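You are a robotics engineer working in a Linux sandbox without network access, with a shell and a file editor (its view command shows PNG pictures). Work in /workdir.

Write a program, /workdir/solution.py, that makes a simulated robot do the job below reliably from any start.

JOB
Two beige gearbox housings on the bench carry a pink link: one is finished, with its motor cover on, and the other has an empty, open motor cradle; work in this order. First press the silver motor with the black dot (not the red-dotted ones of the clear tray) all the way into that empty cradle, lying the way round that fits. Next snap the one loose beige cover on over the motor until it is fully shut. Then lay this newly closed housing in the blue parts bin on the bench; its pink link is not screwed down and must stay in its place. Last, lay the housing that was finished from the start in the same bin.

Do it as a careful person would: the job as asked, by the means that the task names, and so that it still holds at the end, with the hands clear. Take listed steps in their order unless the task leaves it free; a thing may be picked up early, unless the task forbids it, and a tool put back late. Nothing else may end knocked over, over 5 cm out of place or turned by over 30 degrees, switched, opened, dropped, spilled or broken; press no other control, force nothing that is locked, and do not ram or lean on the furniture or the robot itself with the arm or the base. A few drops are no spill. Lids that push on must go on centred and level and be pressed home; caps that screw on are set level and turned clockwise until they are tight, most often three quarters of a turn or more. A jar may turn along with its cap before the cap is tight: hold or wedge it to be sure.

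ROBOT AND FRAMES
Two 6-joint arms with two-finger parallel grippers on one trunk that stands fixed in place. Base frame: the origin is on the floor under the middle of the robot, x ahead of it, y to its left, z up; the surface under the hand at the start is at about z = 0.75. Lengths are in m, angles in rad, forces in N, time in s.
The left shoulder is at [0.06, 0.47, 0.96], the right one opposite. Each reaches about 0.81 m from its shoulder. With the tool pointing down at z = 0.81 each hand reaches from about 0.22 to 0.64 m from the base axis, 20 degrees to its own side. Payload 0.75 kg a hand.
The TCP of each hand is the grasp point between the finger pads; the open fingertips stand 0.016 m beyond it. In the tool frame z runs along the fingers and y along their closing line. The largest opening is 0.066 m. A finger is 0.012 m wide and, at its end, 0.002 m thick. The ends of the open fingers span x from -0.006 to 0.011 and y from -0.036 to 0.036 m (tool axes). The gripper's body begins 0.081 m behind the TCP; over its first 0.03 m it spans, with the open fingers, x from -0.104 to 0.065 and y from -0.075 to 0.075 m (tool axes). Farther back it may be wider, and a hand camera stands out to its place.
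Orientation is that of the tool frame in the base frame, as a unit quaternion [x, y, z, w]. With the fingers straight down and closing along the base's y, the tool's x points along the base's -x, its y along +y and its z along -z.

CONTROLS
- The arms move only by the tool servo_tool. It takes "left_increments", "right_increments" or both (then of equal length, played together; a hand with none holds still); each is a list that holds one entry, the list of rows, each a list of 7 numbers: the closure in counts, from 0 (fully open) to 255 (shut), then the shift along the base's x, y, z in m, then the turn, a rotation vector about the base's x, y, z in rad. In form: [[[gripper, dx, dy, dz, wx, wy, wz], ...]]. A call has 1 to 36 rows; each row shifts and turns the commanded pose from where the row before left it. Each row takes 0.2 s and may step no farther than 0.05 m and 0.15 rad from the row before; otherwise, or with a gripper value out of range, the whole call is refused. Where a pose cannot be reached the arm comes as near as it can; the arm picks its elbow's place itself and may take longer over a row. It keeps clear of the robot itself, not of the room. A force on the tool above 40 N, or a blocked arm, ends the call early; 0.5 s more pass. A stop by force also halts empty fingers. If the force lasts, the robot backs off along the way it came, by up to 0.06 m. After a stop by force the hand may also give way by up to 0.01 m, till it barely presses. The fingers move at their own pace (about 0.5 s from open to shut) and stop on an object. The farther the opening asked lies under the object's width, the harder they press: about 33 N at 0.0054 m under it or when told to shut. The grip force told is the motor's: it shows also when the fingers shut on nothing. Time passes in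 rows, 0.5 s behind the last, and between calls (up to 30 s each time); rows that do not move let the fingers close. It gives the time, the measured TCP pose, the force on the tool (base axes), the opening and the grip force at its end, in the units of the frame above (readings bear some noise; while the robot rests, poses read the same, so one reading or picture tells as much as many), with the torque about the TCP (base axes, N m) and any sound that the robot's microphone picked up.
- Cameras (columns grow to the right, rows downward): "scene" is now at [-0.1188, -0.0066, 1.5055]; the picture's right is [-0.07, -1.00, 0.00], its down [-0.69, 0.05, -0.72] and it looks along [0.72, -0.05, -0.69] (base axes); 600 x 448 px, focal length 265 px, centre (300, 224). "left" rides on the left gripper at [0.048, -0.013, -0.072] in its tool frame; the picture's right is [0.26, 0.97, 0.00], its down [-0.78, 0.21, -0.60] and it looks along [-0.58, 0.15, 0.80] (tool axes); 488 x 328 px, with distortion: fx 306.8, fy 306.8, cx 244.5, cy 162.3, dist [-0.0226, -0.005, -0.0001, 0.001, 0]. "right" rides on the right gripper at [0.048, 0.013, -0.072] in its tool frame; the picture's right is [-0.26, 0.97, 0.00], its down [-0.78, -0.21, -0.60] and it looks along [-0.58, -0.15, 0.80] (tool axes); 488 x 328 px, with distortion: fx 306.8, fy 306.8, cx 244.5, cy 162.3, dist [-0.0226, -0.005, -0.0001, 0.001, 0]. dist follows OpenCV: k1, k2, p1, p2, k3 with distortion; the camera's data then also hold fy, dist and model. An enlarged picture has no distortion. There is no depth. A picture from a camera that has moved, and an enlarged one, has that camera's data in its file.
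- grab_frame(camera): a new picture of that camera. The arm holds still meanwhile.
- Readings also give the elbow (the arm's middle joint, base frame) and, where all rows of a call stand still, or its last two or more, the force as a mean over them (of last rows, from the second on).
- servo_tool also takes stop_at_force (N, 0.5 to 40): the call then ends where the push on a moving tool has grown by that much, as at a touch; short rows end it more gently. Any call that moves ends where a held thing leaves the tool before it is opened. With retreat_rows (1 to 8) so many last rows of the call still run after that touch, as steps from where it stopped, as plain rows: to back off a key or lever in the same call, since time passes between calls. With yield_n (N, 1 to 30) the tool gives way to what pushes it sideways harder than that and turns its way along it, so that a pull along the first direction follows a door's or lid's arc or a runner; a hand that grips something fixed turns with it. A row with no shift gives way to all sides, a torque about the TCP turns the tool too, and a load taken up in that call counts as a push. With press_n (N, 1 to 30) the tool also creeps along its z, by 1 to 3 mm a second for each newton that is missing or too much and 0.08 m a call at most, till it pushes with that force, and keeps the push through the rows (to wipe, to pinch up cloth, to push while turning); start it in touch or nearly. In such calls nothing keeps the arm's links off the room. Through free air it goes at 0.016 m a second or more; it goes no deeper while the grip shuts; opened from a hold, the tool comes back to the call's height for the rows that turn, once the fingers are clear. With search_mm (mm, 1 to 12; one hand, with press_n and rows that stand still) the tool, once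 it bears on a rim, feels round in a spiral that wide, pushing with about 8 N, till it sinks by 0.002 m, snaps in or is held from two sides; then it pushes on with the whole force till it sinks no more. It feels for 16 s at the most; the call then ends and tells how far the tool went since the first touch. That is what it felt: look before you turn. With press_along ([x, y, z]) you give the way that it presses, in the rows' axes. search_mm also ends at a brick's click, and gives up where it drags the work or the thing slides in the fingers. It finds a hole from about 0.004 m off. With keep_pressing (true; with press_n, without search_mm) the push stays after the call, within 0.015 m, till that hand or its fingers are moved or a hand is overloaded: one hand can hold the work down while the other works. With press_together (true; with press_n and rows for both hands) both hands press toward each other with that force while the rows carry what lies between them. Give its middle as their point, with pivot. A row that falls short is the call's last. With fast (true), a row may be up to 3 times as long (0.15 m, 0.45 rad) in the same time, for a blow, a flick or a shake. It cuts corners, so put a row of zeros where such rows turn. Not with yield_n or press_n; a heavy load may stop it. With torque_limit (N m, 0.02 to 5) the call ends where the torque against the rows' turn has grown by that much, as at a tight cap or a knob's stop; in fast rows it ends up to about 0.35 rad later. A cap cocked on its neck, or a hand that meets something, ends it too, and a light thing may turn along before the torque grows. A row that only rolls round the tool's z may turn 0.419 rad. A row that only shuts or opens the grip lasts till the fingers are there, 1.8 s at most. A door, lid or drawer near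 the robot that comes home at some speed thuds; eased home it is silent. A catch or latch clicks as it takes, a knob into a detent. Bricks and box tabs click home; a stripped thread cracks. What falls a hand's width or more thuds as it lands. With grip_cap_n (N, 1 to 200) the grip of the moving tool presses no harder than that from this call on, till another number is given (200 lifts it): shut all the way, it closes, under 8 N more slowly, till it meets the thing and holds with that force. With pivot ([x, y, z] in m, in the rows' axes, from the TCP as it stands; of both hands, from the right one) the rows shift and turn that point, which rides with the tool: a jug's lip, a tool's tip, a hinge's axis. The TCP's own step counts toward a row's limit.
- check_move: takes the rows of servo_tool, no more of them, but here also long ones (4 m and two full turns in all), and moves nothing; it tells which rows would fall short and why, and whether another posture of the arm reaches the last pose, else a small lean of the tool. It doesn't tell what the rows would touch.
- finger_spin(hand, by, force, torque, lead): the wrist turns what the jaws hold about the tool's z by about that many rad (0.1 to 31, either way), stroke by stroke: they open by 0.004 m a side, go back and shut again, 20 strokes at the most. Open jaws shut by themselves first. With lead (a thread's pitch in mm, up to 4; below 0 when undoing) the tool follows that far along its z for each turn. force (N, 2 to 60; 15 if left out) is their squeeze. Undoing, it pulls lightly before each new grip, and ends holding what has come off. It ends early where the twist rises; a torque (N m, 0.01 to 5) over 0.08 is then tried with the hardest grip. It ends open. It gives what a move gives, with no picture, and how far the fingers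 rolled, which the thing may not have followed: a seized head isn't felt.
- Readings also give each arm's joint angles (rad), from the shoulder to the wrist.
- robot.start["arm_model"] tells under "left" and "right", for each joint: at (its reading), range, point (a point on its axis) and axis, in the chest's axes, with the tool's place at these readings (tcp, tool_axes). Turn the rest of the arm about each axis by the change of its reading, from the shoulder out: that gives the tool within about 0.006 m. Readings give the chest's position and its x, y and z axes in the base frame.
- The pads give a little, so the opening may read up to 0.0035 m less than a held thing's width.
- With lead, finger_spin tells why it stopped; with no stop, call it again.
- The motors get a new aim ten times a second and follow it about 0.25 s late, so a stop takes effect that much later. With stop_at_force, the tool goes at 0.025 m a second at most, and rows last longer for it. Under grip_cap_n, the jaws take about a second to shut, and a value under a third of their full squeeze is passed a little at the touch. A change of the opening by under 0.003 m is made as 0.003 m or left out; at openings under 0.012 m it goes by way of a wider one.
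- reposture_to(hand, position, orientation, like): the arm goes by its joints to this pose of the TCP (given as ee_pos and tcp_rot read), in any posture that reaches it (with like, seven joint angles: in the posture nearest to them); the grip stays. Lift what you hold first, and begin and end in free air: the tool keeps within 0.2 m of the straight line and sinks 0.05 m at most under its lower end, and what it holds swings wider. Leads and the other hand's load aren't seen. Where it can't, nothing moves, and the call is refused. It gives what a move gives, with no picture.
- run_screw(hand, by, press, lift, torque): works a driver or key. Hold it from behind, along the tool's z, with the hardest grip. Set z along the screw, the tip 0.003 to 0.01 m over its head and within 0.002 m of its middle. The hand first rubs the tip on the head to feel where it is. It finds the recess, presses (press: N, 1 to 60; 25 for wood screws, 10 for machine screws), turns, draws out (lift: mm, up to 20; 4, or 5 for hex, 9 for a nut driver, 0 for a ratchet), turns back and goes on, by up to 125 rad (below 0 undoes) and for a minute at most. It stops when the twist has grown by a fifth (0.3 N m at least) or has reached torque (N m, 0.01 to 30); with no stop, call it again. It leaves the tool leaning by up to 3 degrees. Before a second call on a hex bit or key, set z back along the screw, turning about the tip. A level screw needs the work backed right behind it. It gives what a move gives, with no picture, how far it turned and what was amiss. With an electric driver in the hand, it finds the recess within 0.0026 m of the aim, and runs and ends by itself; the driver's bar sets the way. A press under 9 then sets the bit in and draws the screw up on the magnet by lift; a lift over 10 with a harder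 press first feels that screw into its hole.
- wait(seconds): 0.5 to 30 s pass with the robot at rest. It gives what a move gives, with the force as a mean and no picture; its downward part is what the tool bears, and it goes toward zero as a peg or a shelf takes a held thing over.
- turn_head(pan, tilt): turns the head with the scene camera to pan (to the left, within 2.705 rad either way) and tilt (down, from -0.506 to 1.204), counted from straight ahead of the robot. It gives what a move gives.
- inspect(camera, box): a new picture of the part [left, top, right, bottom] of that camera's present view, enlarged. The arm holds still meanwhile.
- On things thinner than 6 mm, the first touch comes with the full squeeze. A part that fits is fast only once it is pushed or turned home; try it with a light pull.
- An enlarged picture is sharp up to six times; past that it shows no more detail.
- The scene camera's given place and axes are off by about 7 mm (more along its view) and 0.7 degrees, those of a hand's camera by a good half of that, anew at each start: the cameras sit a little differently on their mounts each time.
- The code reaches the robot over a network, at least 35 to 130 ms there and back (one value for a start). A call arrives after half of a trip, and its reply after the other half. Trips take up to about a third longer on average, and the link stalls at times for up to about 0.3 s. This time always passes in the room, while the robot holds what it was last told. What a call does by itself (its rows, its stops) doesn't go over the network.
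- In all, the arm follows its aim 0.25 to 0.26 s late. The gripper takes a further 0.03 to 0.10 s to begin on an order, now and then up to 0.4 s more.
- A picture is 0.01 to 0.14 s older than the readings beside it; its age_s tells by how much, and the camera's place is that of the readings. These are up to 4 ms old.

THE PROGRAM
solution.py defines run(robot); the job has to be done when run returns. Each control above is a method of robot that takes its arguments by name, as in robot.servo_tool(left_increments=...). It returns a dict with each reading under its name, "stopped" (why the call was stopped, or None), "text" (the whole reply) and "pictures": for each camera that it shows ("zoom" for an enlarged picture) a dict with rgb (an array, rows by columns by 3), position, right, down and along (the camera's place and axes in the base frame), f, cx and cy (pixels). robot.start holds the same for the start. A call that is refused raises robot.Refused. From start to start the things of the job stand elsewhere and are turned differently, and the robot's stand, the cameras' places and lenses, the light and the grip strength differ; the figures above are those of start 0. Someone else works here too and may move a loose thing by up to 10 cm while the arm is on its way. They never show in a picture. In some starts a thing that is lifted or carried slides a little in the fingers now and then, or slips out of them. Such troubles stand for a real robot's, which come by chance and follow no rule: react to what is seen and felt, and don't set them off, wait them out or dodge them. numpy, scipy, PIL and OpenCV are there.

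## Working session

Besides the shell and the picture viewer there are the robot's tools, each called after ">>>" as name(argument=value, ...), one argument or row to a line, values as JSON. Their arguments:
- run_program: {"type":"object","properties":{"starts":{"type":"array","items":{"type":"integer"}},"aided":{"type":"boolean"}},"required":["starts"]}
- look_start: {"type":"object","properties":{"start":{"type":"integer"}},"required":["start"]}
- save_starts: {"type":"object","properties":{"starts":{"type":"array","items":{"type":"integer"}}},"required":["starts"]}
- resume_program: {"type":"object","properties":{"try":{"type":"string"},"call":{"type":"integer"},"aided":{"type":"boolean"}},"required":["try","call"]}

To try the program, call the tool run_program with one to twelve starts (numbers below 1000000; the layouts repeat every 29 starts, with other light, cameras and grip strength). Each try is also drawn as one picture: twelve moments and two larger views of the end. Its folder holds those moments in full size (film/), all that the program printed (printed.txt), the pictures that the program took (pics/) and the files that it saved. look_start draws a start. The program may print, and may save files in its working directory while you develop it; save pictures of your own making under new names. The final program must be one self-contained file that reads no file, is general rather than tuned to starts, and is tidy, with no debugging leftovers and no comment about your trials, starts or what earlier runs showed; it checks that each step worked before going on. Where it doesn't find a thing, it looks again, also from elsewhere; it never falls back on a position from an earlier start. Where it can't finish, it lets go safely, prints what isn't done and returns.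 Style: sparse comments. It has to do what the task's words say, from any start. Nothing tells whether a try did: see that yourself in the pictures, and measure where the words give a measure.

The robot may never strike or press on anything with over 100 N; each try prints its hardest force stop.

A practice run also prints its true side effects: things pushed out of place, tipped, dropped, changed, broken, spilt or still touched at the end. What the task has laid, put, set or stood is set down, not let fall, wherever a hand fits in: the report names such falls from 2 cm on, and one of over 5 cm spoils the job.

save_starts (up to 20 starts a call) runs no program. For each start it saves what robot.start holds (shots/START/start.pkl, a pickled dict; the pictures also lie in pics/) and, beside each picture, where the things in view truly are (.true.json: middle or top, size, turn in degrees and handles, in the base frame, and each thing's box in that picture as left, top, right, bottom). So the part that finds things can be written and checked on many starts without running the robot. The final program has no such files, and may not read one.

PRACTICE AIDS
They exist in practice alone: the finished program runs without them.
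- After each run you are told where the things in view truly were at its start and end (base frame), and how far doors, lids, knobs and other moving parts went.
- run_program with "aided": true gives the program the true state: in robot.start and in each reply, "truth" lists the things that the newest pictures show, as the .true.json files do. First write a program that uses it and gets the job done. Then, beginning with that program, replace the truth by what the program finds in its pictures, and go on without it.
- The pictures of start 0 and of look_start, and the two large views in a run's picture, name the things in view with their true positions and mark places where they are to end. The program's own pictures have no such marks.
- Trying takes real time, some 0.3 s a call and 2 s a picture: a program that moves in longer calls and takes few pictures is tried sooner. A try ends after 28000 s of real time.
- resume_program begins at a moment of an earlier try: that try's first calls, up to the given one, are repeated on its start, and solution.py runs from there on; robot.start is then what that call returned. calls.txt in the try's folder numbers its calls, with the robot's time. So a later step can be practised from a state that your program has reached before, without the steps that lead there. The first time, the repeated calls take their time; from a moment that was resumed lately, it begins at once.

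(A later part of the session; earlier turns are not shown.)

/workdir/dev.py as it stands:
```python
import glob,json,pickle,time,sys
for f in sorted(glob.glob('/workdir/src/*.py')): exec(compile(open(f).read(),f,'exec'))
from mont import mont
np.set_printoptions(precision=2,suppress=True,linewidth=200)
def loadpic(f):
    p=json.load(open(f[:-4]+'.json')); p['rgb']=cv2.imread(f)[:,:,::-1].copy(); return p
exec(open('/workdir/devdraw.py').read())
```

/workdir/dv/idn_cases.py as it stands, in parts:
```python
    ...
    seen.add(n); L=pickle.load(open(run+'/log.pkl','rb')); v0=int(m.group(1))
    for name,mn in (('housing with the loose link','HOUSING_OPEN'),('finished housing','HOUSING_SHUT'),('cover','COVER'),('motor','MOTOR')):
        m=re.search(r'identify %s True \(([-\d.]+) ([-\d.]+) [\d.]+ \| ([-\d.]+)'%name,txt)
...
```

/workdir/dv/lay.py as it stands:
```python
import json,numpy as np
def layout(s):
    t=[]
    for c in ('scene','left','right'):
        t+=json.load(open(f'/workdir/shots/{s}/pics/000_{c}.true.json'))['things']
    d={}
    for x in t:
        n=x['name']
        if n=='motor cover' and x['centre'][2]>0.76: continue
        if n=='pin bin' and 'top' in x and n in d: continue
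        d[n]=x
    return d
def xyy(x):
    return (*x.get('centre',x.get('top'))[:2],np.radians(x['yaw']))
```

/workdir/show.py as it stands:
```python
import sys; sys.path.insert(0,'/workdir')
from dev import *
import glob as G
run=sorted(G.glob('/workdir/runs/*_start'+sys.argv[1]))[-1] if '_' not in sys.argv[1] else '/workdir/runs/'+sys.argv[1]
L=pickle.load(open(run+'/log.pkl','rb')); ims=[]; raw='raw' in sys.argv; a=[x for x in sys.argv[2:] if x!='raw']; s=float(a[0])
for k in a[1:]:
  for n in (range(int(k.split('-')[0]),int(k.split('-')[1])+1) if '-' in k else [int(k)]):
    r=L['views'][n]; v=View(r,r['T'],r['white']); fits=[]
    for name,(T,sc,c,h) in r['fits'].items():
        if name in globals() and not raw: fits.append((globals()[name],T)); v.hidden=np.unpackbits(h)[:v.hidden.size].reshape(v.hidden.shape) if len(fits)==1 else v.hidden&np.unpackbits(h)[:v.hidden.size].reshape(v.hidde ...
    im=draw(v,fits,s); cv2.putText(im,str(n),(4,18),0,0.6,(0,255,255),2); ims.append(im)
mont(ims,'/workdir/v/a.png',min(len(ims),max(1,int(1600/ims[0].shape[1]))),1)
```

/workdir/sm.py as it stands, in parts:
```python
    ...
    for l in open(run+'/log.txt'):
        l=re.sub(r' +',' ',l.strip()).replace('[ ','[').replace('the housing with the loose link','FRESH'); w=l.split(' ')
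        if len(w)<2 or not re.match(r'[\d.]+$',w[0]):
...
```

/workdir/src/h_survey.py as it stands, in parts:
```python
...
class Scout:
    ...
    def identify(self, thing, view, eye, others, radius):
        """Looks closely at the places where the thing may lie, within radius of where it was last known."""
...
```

>>> run_program(
  starts=[83,1007,1001,1030,1023,1025],
)

```text
start 83: the program ran to its end; ended at 535 s after 353 calls; force stops 0; side effects: none; picture: runs/043_start83/film.png
truly, at the start (base frame, m): black-dotted motor middle [0.456, -0.066, 0.757], turned -118.0 degrees; motor cradle of the housing with a loose link top [0.299, -0.116, 0.752], turned 58.0 degrees; housing with a loose link middle [0.338, -0.122, 0.761], turned 58.0 degrees; pin bin top [0.62, -0.11, 0.754], turned 90.0 degrees; closed motor housing middle [0.398, 0.066, 0.761], turned -11.0 degrees; motor cover middle [0.403, 0.107, 0.767], turned -11.0 degrees; washer-head screw middle [0.404, 0.08, 0.766], turned -11.0 degrees; toy motor middle [0.389, 0.104, 0.759], turned -11.0 degrees; crank link middle [0.414, 0.079, 0.767], turned -11.0 degrees; motor cover middle [0.47, 0.0, 0.756], turned 90.0 degrees; reject dish middle [0.59, -0.265, 0.762], turned 90.0 degrees; pin bin middle [0.62, -0.11, 0.787], turned 90.0 degrees; marker pen middle [0.66, -0.27, 0.759], turned 102.0 degrees; bare housing middle [0.611, 0.146, 0.761], turned 81.0 degrees; parts scale middle [0.645, -0.47, 0.759], turned 90.0 degrees
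truly, at the end (base frame, m): black-dotted motor middle [0.341, 0.179, 0.759], turned 120.0 degrees; motor cradle of the housing with a loose link top [0.341, 0.179, 0.752], turned 120.0 degrees; housing with a loose link middle [0.365, 0.21, 0.761], turned 120.0 degrees; pin bin top [0.621, -0.106, 0.754], turned 90.0 degrees; closed motor housing middle [0.398, 0.066, 0.761], turned -11.0 degrees; motor cover middle [0.33, 0.188, 0.767], turned 120.0 degrees; bare housing middle [0.614, 0.465, 0.761], turned 87.0 degrees; bare housing middle [0.609, 0.398, 0.761], turned 94.0 degrees; parts scale middle [0.645, -0.47, 0.759], turned 90.0 degrees; reject dish middle [0.59, -0.265, 0.762], turned 90.0 degrees; screwdriver power supply middle [0.63, 0.69, 0.78], turned 90.0 degrees; motor cover middle [0.403, 0.107, 0.767], turned -11.0 degrees; toy motor middle [0.389, 0.104, 0.759], turned -11.0 degrees; marker pen middle [0.66, -0.27, 0.759], turned 102.0 degrees
truly, parts that move: supply switch slides from 0 (shut) to 9 (open) mm: 9 at the start, 9 to 9 on the way, 9 at the end

start 1007: the program ran to its end; ended at 480 s after 305 calls; force stops 0; side effects: none; picture: runs/043_start1007/film.png
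truly, at the start (base frame, m): black-dotted motor middle [0.28, -0.028, 0.757], turned 80.0 degrees; motor cradle of the housing with a loose link top [0.285, -0.176, 0.752], turned 171.0 degrees; housing with a loose link middle [0.275, -0.138, 0.761], turned 171.0 degrees; pin bin top [0.52, -0.06, 0.754], turned 90.0 degrees; closed motor housing middle [0.308, 0.105, 0.761], turned 179.0 degrees; motor cover middle [0.31, 0.064, 0.767], turned 179.0 degrees; toy motor middle [0.323, 0.069, 0.759], turned 179.0 degrees; motor cover middle [0.37, 0.05, 0.756], turned 90.0 degrees; bare housing middle [0.511, 0.196, 0.761], turned 81.0 degrees; reject dish middle [0.49, -0.215, 0.762], turned 90.0 degrees; pin bin middle [0.52, -0.06, 0.787], turned 90.0 degrees; marker pen middle [0.56, -0.22, 0.759], turned 102.0 degrees; screw tray middle [0.565, 0.325, 0.758], turned 93.0 degrees
truly, at the end (base frame, m): black-dotted motor middle [0.497, -0.099, 0.763], turned -179.0 degrees; motor cradle of the housing with a loose link top [0.497, -0.099, 0.756], turned -179.0 degrees; housing with a loose link middle [0.481, -0.063, 0.765], turned -179.0 degrees; pin bin top [0.518, -0.059, 0.754], turned 91.0 degrees; closed motor housing middle [0.553, -0.059, 0.765], turned -179.0 degrees; bare housing middle [0.509, 0.447, 0.761], turned 94.0 degrees; bare housing middle [0.514, 0.515, 0.761], turned 87.0 degrees; parts scale middle [0.545, -0.42, 0.759], turned 90.0 degrees; screw tray middle [0.565, 0.325, 0.758], turned 93.0 degrees; rubber stamp middle [0.6, -0.57, 0.789], turned -180.0 degrees; ink pad middle [0.525, -0.675, 0.758], turned 90.0 degrees; reject dish middle [0.49, -0.215, 0.762], turned 90.0 degrees; bare housing middle [0.511, 0.196, 0.761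], turned 81.0 degrees; screwdriver power supply middle [0.53, 0.74, 0.78], turned 90.0 degrees; marker pen middle [0.56, -0.22, 0.759], turned 102.0 degrees; grease tin middle [0.68, 0.52, 0.76], turned 90.0 degrees
truly, parts that move: parts scale tare button slides from 0 (shut) to 2 (open) mm: -0 at the start, -0 to -0 on the way, -0 at the end

start 1001: the program ran to its end; ended at 451 s after 270 calls; force stops 0; side effects: none; picture: runs/043_start1001/film.png
truly, at the start (base frame, m): black-dotted motor middle [0.447, -0.157, 0.757], turned -34.0 degrees; motor cradle of the housing with a loose link top [0.248, -0.17, 0.752], turned 77.0 degrees; housing with a loose link middle [0.287, -0.162, 0.761], turned 77.0 degrees; pin bin top [0.577, -0.003, 0.754], turned 5.0 degrees; closed motor housing middle [0.324, 0.194, 0.761], turned -106.0 degrees; crank link middle [0.336, 0.177, 0.767], turned -106.0 degrees; motor cover middle [0.365, 0.185, 0.767], turned -106.0 degrees; washer-head screw middle [0.338, 0.187, 0.766], turned -106.0 degrees; motor cover middle [0.42, 0.05, 0.756], turned 90.0 degrees; toy motor middle [0.363, 0.199, 0.759], turned -106.0 degrees; reject dish middle [0.54, -0.215, 0.762], turned 90.0 degrees; pin bin middle [0.577, -0.003, 0.787], turned 5.0 degrees; bare housing middle [0.561, 0.196, 0.761], turned 81.0 degrees; marker pen middle [0.61, -0.22, 0.759], turned 102.0 degrees; parts scale middle [0.595, -0.42, 0.759], turned 90.0 degrees; screw tray middle [0.615, 0.325, 0.758], turned 93.0 degrees
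truly, at the end (base frame, m): black-dotted motor middle [0.617, -0.039, 0.763], turned -85.0 degrees; motor cradle of the housing with a loose link top [0.617, -0.039, 0.756], turned -85.0 degrees; housing with a loose link middle [0.583, -0.058, 0.765], turned -85.0 degrees; pin bin top [0.578, -0.015, 0.754], turned 6.0 degrees; closed motor housing middle [0.571, 0.018, 0.765], turned -84.0 degrees; bare housing middle [0.559, 0.447, 0.761], turned 94.0 degrees; bare housing middle [0.564, 0.515, 0.761], turned 87.0 degrees; parts scale middle [0.595, -0.42, 0.759], turned 90.0 degrees; reject dish middle [0.54, -0.215, 0.762], turned 90.0 degrees; screw tray middle [0.615, 0.325, 0.758], turned 93.0 degrees; rubber stamp middle [0.65, -0.57, 0.789], turned -180.0 degrees; ink pad middle [0.575, -0.675, 0.758], turned 90.0 degrees; screwdriver power supply middle [0.58, 0.74, 0.78], turned 90.0 degrees; marker pen middle [0.61, -0.22, 0.759], turned 102.0 degrees; bare housing middle [0.561, 0.196, 0.761], turned 81.0 degrees
truly, parts that move: parts scale tare button slides from 0 (shut) to 2 (open) mm: -0 at the start, -0 to -0 on the way, -0 at the end

start 1030: the program ran to its end; ended at 586 s after 399 calls; force stops 0; side effects: none; picture: runs/043_start1030/film.png
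truly, at the start (base frame, m): black-dotted motor middle [0.447, -0.157, 0.757], turned -34.0 degrees; motor cradle of the housing with a loose link top [0.248, -0.17, 0.752], turned 77.0 degrees; housing with a loose link middle [0.287, -0.162, 0.761], turned 77.0 degrees; pin bin top [0.577, -0.003, 0.754], turned 5.0 degrees; closed motor housing middle [0.324, 0.194, 0.761], turned -106.0 degrees; crank link middle [0.336, 0.177, 0.767], turned -106.0 degrees; motor cover middle [0.365, 0.185, 0.767], turned -106.0 degrees; washer-head screw middle [0.338, 0.187, 0.766], turned -106.0 degrees; motor cover middle [0.42, 0.05, 0.756], turned 90.0 degrees; toy motor middle [0.363, 0.199, 0.759], turned -106.0 degrees; pin bin middle [0.577, -0.003, 0.787], turned 5.0 degrees; bare housing middle [0.561, 0.196, 0.761], turned 81.0 degrees; reject dish middle [0.54, -0.215, 0.762], turned 90.0 degrees; marker pen middle [0.61, -0.22, 0.759], turned 102.0 degrees
truly, at the end (base frame, m): black-dotted motor middle [0.609, -0.023, 0.763], turned -85.0 degrees; motor cradle of the housing with a loose link top [0.609, -0.023, 0.756], turned -85.0 degrees; housing with a loose link middle [0.574, -0.042, 0.765], turned -85.0 degrees; pin bin top [0.575, -0.005, 0.754], turned 5.0 degrees; closed motor housing middle [0.574, 0.029, 0.765], turned -85.0 degrees; bare housing middle [0.559, 0.447, 0.761], turned 94.0 degrees; bare housing middle [0.564, 0.515, 0.761], turned 87.0 degrees; parts scale middle [0.595, -0.42, 0.759], turned 90.0 degrees; reject dish middle [0.54, -0.215, 0.762], turned 90.0 degrees; screw tray middle [0.615, 0.325, 0.758], turned 93.0 degrees; rubber stamp middle [0.65, -0.57, 0.789], turned -180.0 degrees; ink pad middle [0.575, -0.675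, 0.758], turned 90.0 degrees; screwdriver power supply middle [0.58, 0.74, 0.78], turned 90.0 degrees; parts scale tare button middle [0.681, -0.365, 0.769], slid to -0.0 (shut 0.0, open 0.002); bare housing middle [0.561, 0.196, 0.761], turned 81.0 degrees; marker pen middle [0.61, -0.22, 0.759], turned 102.0 degrees
truly, parts that move: parts scale tare button slides from 0 (shut) to 2 (open) mm: -0 at the start, -0 to -0 on the way, -0 at the end

start 1023: the program ran to its end; ended at 515 s after 352 calls; force stops 0; side effects: none; picture: runs/043_start1023/film.png
truly, at the start (base frame, m): black-dotted motor middle [0.29, -0.114, 0.757], turned 8.0 degrees; motor cradle of the housing with a loose link top [0.31, -0.258, 0.752], turned 130.0 degrees; housing with a loose link middle [0.328, -0.223, 0.761], turned 130.0 degrees; pin bin top [0.57, -0.06, 0.754], turned 90.0 degrees; closed motor housing middle [0.283, 0.198, 0.761], turned -27.0 degrees; motor cover middle [0.42, 0.05, 0.756], turned 90.0 degrees; crank link middle [0.302, 0.206, 0.767], turned -27.0 degrees; motor cover middle [0.299, 0.236, 0.767], turned -27.0 degrees; reject dish middle [0.54, -0.215, 0.762], turned 90.0 degrees; bare housing middle [0.561, 0.196, 0.761], turned 81.0 degrees; pin bin middle [0.57, -0.06, 0.787], turned 90.0 degrees; marker pen middle [0.61, -0.22, 0.759], turned 102.0 degrees; parts scale middle [0.595, -0.42, 0.759], turned 90.0 degrees; screw tray middle [0.615, 0.325, 0.758], turned 93.0 degrees; toy motor middle [0.725, -0.194, 0.772], turned 91.0 degrees; toy motor middle [0.725, -0.168, 0.772], turned 92.0 degrees
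truly, at the end (base frame, m): black-dotted motor middle [0.547, -0.101, 0.763], turned 179.0 degrees; motor cradle of the housing with a loose link top [0.547, -0.101, 0.756], turned 179.0 degrees; housing with a loose link middle [0.532, -0.065, 0.765], turned 179.0 degrees; pin bin top [0.569, -0.059, 0.754], turned 90.0 degrees; closed motor housing middle [0.607, -0.061, 0.765], turned 0.0 degrees; bare housing middle [0.559, 0.448, 0.761], turned 94.0 degrees; bare housing middle [0.564, 0.515, 0.761], turned 87.0 degrees; parts scale middle [0.595, -0.42, 0.759], turned 90.0 degrees; reject dish middle [0.54, -0.215, 0.762], turned 90.0 degrees; screw tray middle [0.615, 0.325, 0.758], turned 93.0 degrees; rubber stamp middle [0.65, -0.57, 0.789], turned -180.0 degrees; ink pad middle [0.576, -0.675, 0.758], turned 90.0 degrees; screwdriver power supply middle [0.58, 0.74, 0.78], turned 90.0 degrees; bare housing middle [0.561, 0.196, 0.761], turned 81.0 degrees; marker pen middle [0.61, -0.22, 0.759], turned 102.0 degrees; motor cover middle [0.534, -0.106, 0.771], turned 179.0 degrees
truly, parts that move: parts scale tare button slides from 0 (shut) to 2 (open) mm: -0 at the start, -0 to -0 on the way, -0 at the end

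start 1025: the program ran to its end; ended at 493 s after 319 calls; force stops 0; side effects: none; picture: runs/043_start1025/film.png
truly, at the start (base frame, m): black-dotted motor middle [0.284, -0.031, 0.757], turned -57.0 degrees; motor cradle of the housing with a loose link top [0.237, -0.163, 0.752], turned 174.0 degrees; housing with a loose link middle [0.225, -0.126, 0.761], turned 174.0 degrees; pin bin top [0.52, -0.01, 0.754], turned 90.0 degrees; closed motor housing middle [0.31, 0.316, 0.761], turned -145.0 degrees; motor cover middle [0.336, 0.283, 0.767], turned -145.0 degrees; motor cover middle [0.37, 0.1, 0.756], turned 90.0 degrees; bare housing middle [0.511, 0.246, 0.761], turned 81.0 degrees; reject dish middle [0.49, -0.165, 0.762], turned 90.0 degrees; pin bin middle [0.52, -0.01, 0.787], turned 90.0 degrees; marker pen middle [0.56, -0.17, 0.759], turned 102.0 degrees; screw tray middle [0.565, 0.375, 0.758], turned 93.0 degrees; steel pin middle [0.59, 0.395, 0.755], turned 100.0 degrees; bare housing middle [0.509, 0.497, 0.761], turned 94.0 degrees; toy motor middle [0.675, -0.119, 0.772], turned 92.0 degrees; parts scale middle [0.545, -0.37, 0.759], turned 90.0 degrees
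truly, at the end (base frame, m): black-dotted motor middle [0.494, -0.048, 0.763], turned -179.0 degrees; motor cradle of the housing with a loose link top [0.494, -0.048, 0.756], turned -180.0 degrees; housing with a loose link middle [0.478, -0.012, 0.765], turned -180.0 degrees; pin bin top [0.517, -0.01, 0.754], turned 90.0 degrees; closed motor housing middle [0.554, -0.008, 0.765], turned 0.0 degrees; bare housing middle [0.509, 0.497, 0.761], turned 94.0 degrees; bare housing middle [0.514, 0.565, 0.761], turned 87.0 degrees; parts scale middle [0.545, -0.37, 0.759], turned 90.0 degrees; screw tray middle [0.565, 0.375, 0.758], turned 93.0 degrees; ink pad middle [0.525, -0.625, 0.758], turned 90.0 degrees; rubber stamp middle [0.6, -0.52, 0.789], turned -180.0 degrees; steel pin middle [0.59, 0.395, 0.755], turned 100.0 degrees; bare housing middle [0.511, 0.246, 0.761], turned 81.0 degrees; reject dish middle [0.49, -0.165, 0.762], turned 90.0 degrees; parts scale tare button middle [0.631, -0.315, 0.769], slid to -0.0 (shut 0.0, open 0.002); screwdriver power supply middle [0.53, 0.79, 0.78], turned 90.0 degrees
truly, parts that move: parts scale tare button slides from 0 (shut) to 2 (open) mm: -0 at the start, -0 to -0 on the way, -0 at the end
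```

```bash
cd /workdir && python3 sm.py 83 1007 1001 1030 1023 1025 | cut -c1-1500; grep -c "identify.*False" runs/041*/log.txt
```

```text
== 83 535 s: 114:T-mot 
  130 seat_motor TROUBLE the motor sits too deep in the fingers v25 MOTOR 0.88/195 HOUSING_OPEN 0.86/227 rel(0.0229 760.0) Lr 173:T-mot g(-0.9 -0.1 6.2 y0.2) tips(14.0 25.5 764.6) rel(0.0229 764.7) ex-m(-0.1 -0.1 0.6 p-0.4 0.99/217) <snap> ex-m(0.1 0.3 -0.7 p-0.3 0.98/257) 237:T-cov ex-c(-0.4 0. -0.7 p0.4 0.99/88) <snap> ex-c(-0.1 0. -0.5 p0.3 0.98/82) 298:T-hou 
  300 fetch_bin TROUBLE the left arm stopped: stopped in row 8 (left hand): the held thing left the tool; the comman 356:T-hou Ll 410:T-blu slide 
  420 take TROUBLE there is no way to move FRESH v68 BIN 0.54/337 
  429 take TROUBLE there is no way to move FRESH v77 BIN 0.79/337 517:T-blu slide 
  535.2 Not done: lay the newly closed housing in the bin; lay the finished housing in the bin; put th
== 1007 479 s: 104:T-mot 
  118 seat_motor TROUBLE the motor sits too deep in the fingers v26 MOTOR 0.86/207 HOUSING_OPEN 0.83/219 rel(0.0228 753.8) Lr 167:T-mot g(-0.9 -0.2 6.7 y0.5) tips(14.5 25.8 764.7) rel(0.0228 764.7) ex-m(-0.1 0.1 0.8 p0. 0.99/209) <snap> ex-m(-0.1 0.2 -0.5 p0.1 0.96/256) 239:T-cov Ll 279:T-cov ex-c(-0.5 -0.3 -0.9 p-0.5 1.00/86) <snap> ex-c(-0.1 0. -1. p-0.5 0.98/86) 341:T-blu slide 369:T-hou Lr 431:T-fin Lr 465:T-blu slide
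== 1001 450 s: 95:T-hou Lr 128:T-mot g(-1.3 0.2 6.7 y0.3) tips(14.3 25.6 764.7) rel(0.0226 764.7) ex-m(-0. -0. 0.2 p-0.3 0.90/289) <snap> ex-m(0. -0.3 -1.1 p-0.9 0.91/312) 202:T-cov Ll 232:T-cov ex-c(-0.2 -0.3 -0.6 p0.9 1.00/82) <snap> ex-c(-0.1 0.1 -0.6 p0.8 1.00/82) 293:T-blu slide 334:T-hou Lr 387:T-fin Ll 433:T-blu slide
== 1030 585 s: 86:T-hou Lr 122:T-mot g(0.7 0.4 6.7 y-1.3) tips(15.3 24.1 765.5) rel(0.0227 765.6) ex-m(0. 0.2 0.6 p-0.2 0.98/221) <snap> ex-m(-0. 0.2 -0.5 p-0.2 0.98/254) 197:T-cov 
  231 line_up TROUBLE the left hand does not get to its place v35 COVER 0.86/270 HOUSING_OPEN 1.00/63 Ll 286:T-cov ex-c(0.2 0.1 -0.7 p0.5 0.97/92) <snap> ex-c(-0.1 0.2 -0.9 p0.2 0.98/88) 378:T-blu slide 426:T-hou 
  428 stow_fresh TROUBLE the right arm stopped: stopped in row 5 (right hand): the held thing left the tool; the com 473:T-hou Lr 521:T-fin Ll 568:T-blu slide
== 1023 515 s: 99:T-hou Lr 
  122 sight TROUBLE the motor is not where it was v27 MOTOR 0.00/278 147:T-mot g(-1.2 0.1 6.1 y-0.6) tips(13.6 25.9 764.8) rel(0.0227 764.9) ex-m(0. -0. 0.8 p-0.1 0.97/226) <snap> ex-m(0.1 0.4 -0.6 p0.2 0.97/256) 227:T-cov Ll 278:T-cov ex-c(-0.4 -0.5 -0.6 p0.8 1.00/81) <snap> ex-c(-0.1 0.1 -0.7 p0.6 1.00/81) 355:T-blu slide 389:T-hou Lr 438:T-fin Ll 469:T-fin Lr 500:T-blu slide
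== 1025 493 s: 107:T-hou Lr 
  123 sight TROUBLE the motor is not where it was v24 MOTOR 0.07/252 158:T-mot g(0.6 -0.1 5.9 y0.4) tips(15.4 24.0 766.1) rel(0.0227 766.1) ex-m(-0. 0.1 0.4 p0.3 0.97/276) <snap> ex-m(0.1 0.1 -0.8 p0.3 0.95/304) 234:T-cov Ll 271:T-cov ex-c(-0.5 -0.7 -1. p-0.4 0.98/84) <snap> ex-c(-0. 0. -1. p-0.5 0.99/81) 357:T-blu slide 380:T-hou Lr 431:T-fin Ll 478:T-blu slide
grep: runs/041*/log.txt: No such file or directory
```

View /workdir/v/a.png

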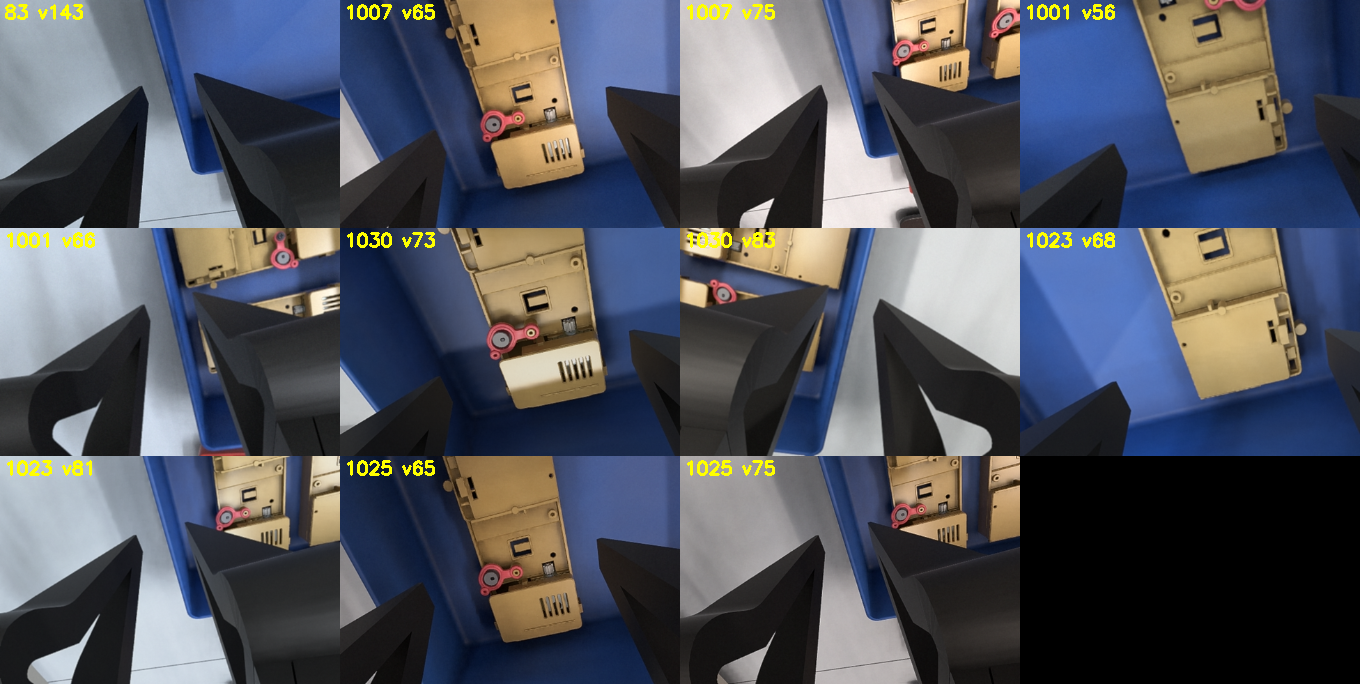

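```bash
cd /workdir && awk '$1>270 && $1<445' runs/043_start83/log.txt | grep -v "bear_on" | cut -c1-170 | sed 's/the housing with the loose link/FRESH/;s/housing with the loose link/FRESH/' | head -60; cat dv/plan.py | head -40; python3 show.py 83 1 76
```

```text
 270.5 sight right housing  (328.4 -128.3 749.9 | 57.8 t0.0) v47 HOUSING_BASE 0.98/82 
 270.5 examine cover right [-0.1  0.  -0.5] [0.3 0.2 0.2] snapped=True v47 HOUSING_BASE 0.98/82 COVER 0.95/313 
 270.5 snap_cover DONE cpu 4.9
 275.9 identify blue bin True (625.6 -123.1 750.0 | 90.1 t0.0) v49 BIN 0.98/338 
 275.9 identify FRESH True (330.0 -130.8 750.0 | 58.1 t0.0) v50 HOUSING_SHUT 0.90/512 HOUSING_OPEN 0.56/530 
 275.9 identify finished housing True (397.2 54.4 750.0 | -10.7 t0.0) v51 HOUSING_SHUT 0.92/515 HOUSING_OPEN 0.54/533 
 275.9 detour housing  left cost 34.0 tilt 25 mk 0 w52 -> (370.0 200.0 750.0 | 120.0 t0.0) 
 275.9 detour housing  left cost 34.0 tilt 25 mk 0 w52 -> (370.0 200.0 750.0 | 120.0 t0.0) 
 289.0 sight left housing  (329.3 -130.2 749.2 | 58.0 t0.4) v52 HOUSING_SHUT 0.97/351 
 290.6 sight left housing  (329.1 -129.9 749.4 | 58.0 t0.3) v53 HOUSING_SHUT 0.95/356 
 298.1 take housing  width 0.0511 hold (-0.6 -11.5 5.7 | 90.4 t25.1) 
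 300.8 !! stopped in row 8 (left hand): the held thing left the tool; the commanded pose is now the measured one []
 300.8 fetch_bin TROUBLE the left arm stopped: stopped in row 8 (left hand): the held thing left the tool; the commanded pose is now the measured one v53 HOUSING_SHUT 0.9
 300.8 stow_fresh TROUBLE the left arm stopped: stopped in row 8 (left hand): the held thing left the tool; the commanded pose is now the measured one v53 HOUSING_SHUT 0.
 300.8 the left arm stopped: stopped in row 8 (left hand): the held thing left the tool; the commanded pose is now the measured one
 302.2 let_go 0.057 z 785.5 
 309.0 identify blue bin True (625.6 -123.1 750.0 | 90.1 t0.0) v55 BIN 0.99/338 
 309.0 identify FRESH True (333.9 -100.0 750.0 | 69.2 t0.0) v56 HOUSING_SHUT 0.92/444 HOUSING_OPEN 0.54/462 
 309.0 identify finished housing True (397.2 54.5 750.0 | -10.6 t0.0) v57 HOUSING_SHUT 0.92/515 HOUSING_OPEN 0.54/533 
 309.0 recover DONE cpu 2.5
 309.0 identify blue bin True (625.6 -123.1 750.0 | 90.1 t0.0) v59 BIN 0.98/338 
 309.0 identify FRESH True (333.9 -100.0 750.0 | 69.2 t0.0) v60 HOUSING_SHUT 0.92/444 HOUSING_OPEN 0.53/462 
 309.0 identify finished housing True (397.1 54.5 750.0 | -10.6 t0.0) v61 HOUSING_SHUT 0.93/515 HOUSING_OPEN 0.54/533 
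 309.0 detour housing  left cost 34.3 tilt -20 mk 0 w52 -> (370.0 200.0 750.0 | 120.0 t0.0) 
 309.0 detour housing  left cost 34.3 tilt -20 mk 0 w52 -> (370.0 200.0 750.0 | 120.0 t0.0) 
 325.3 sight left housing  (334.3 -99.8 750.0 | 69.3 t0.5) v62 HOUSING_SHUT 0.85/359 
 337.1 sight left housing  (334.0 -99.4 750.2 | 69.6 t0.5) v63 HOUSING_SHUT 0.88/205 
 356.6 take housing  width 0.0511 hold (-0.1 -11.8 3.8 | -92.3 t19.9) 
 362.9 feel [-0.21 -0.59 -1.1 ] [ 0.75  0.81 -0.19] v64 HOUSING_SHUT 0.73/218 
 375.6 let_go 0.057 z 753.8 
 377.2 lay left (370.0 200.0 750.0 | 120.0 t0.0) 
 389.8 sight right blue bin (622.1 -121.2 750.0 | 90.1 t0.0) v65 BIN 1.00/55 
 397.7 sight right blue bin (622.2 -121.5 750.0 | 90.1 t0.0) v66 BIN 1.00/51 
 410.1 take blue bin width 0.003 hold (-0.0 98.0 59.2 | 179.7 t7.0) 
 419.1 let_go 0.0237 z 813.8 
 420.8 sight right blue bin (426.7 -123.7 750.0 | 89.2 t0.0) v67 BIN 1.00/47 
 420.8 slide_bin (430.6 -123.1 750.0 | 90.1 t0.0) -> (426.7 -123.7 750.0 | 89.2 t0.0) 
 420.8 fetch_bin DONE cpu 6.5
 420.8 glance (427.5 -128.1 750.0 | 89.4 t0.5) v68 BIN 0.54/337 
 420.8 detour housing  none 
 420.8 route housing  none last=True 
 420.8 take TROUBLE there is no way to move FRESH v68 BIN 0.54/337
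 420.8 stow_fresh TROUBLE there is no way to move FRESH v68 BIN 0.54/337
 420.8 there is no way to move FRESH
 429.1 identify blue bin True (428.9 -127.0 750.0 | 89.4 t0.0) v70 BIN 0.98/337 
 429.1 identify finished housing True (397.2 54.4 750.0 | -10.7 t0.0) v71 HOUSING_SHUT 0.90/515 HOUSING_OPEN 0.52/533 
 429.1 identify FRESH True (367.0 196.2 750.0 | 119.9 t0.0) v72 HOUSING_SHUT 0.92/443 HOUSING_OPEN 0.51/461 
 429.1 recover DONE cpu 2.0
 429.1 identify blue bin True (428.9 -127.0 750.0 | 89.4 t0.0) v74 BIN 0.97/337 
 429.1 identify finished housing True (397.2 54.4 750.0 | -10.7 t0.0) v75 HOUSING_SHUT 0.91/515 HOUSING_OPEN 0.53/533 
 429.1 identify FRESH True (367.0 196.3 750.0 | 119.9 t0.0) v76 HOUSING_SHUT 0.93/443 HOUSING_OPEN 0.52/461 
 429.1 fetch_bin DONE cpu 3.0
 429.1 glance (427.6 -125.8 749.9 | 89.2 t0.6) v77 BIN 0.79/337 
 429.1 detour housing  none 
 429.1 route housing  none last=True 
 429.1 take TROUBLE there is no way to move FRESH v77 BIN 0.79/337
 429.1 stow_fresh TROUBLE there is no way to move FRESH v77 BIN 0.79/337
 429.1 there is no way to move FRESH
 429.1 identify blue bin True (428.9 -127.0 750.0 | 89.4 t0.0) v79 BIN 0.98/337 
 429.1 identify finished housing True (397.1 54.5 750.0 | -10.7 t0.0) v80 HOUSING_SHUT 0.90/515 HOUSING_OPEN 0.52/533 
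import sys; sys.path.insert(0,'/workdir')
from dev import *
exec(open('/workdir/dv/lay.py').read())
class R: pass
def mock(s):
    st=pickle.load(open(f'/workdir/shots/{s}/start.pkl','rb')); r=R(); r.start=st
    job=Job(r); job.arms=list(job.rig.arms); d=layout(s)
    def H(k): x,y,a=xyy(d[k]); return lying(x,y,a)@pose((-0.003,0,0))
    job.fresh.put(H('housing with a loose link')); job.finished.put(H('closed motor housing'))
    job.bin.put(lying(*xyy(d['pin bin']))); job.motor.put(lying(*xyy(d['black-dotted motor']))); job.cover.put(lying(*xyy(d['motor cover'])))
    class C:
        def bare(self,*a): return True
    job.scout.chart=C()
    return job
def slots(B,v,turns): return [B@pose(np.array([u,35*v,BIN_FLOOR])*MM,rz(t*np.pi/2)) for t in turns for u in (-4,0,4)]
if __name__=='__main__':
  for s in range(29):
    job=mock(s); out=[]
    for pull in (0,0.03,0.06,0.09,0.12,0.15):
        B=shifted(job.bin.T,(-pull,0,0)); bx=job.bin.boxes(B); o=[]
        for v in (1,-1):
            for arm in job.arms:
                o.append(min([c for S in slots(B,v,[v]) for c in [g.cost+effort(arm,S@g.G,g.release,bx,LIFTS[-1]) for g in job.fresh.grips]]))
        out.append('%2.0f %2.0f/%2.0f %2.0f'%tuple(np.minimum(o,99)))
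    near=[c for (a,g),c in holds(job.arms,job.bin,job.bin.T,[]).items() if (job.bin.T[:3,:3]@g.G[:3,3])[0]<-0.06]
    print('%2d'%s,'%.0f %4.0f %4.0f'%(*job.bin.T[:2,3]*1e3,np.degrees(yaw_of(job.bin.T))),' | '.join(out),' wall %.1f'%min(near+[99]))
```

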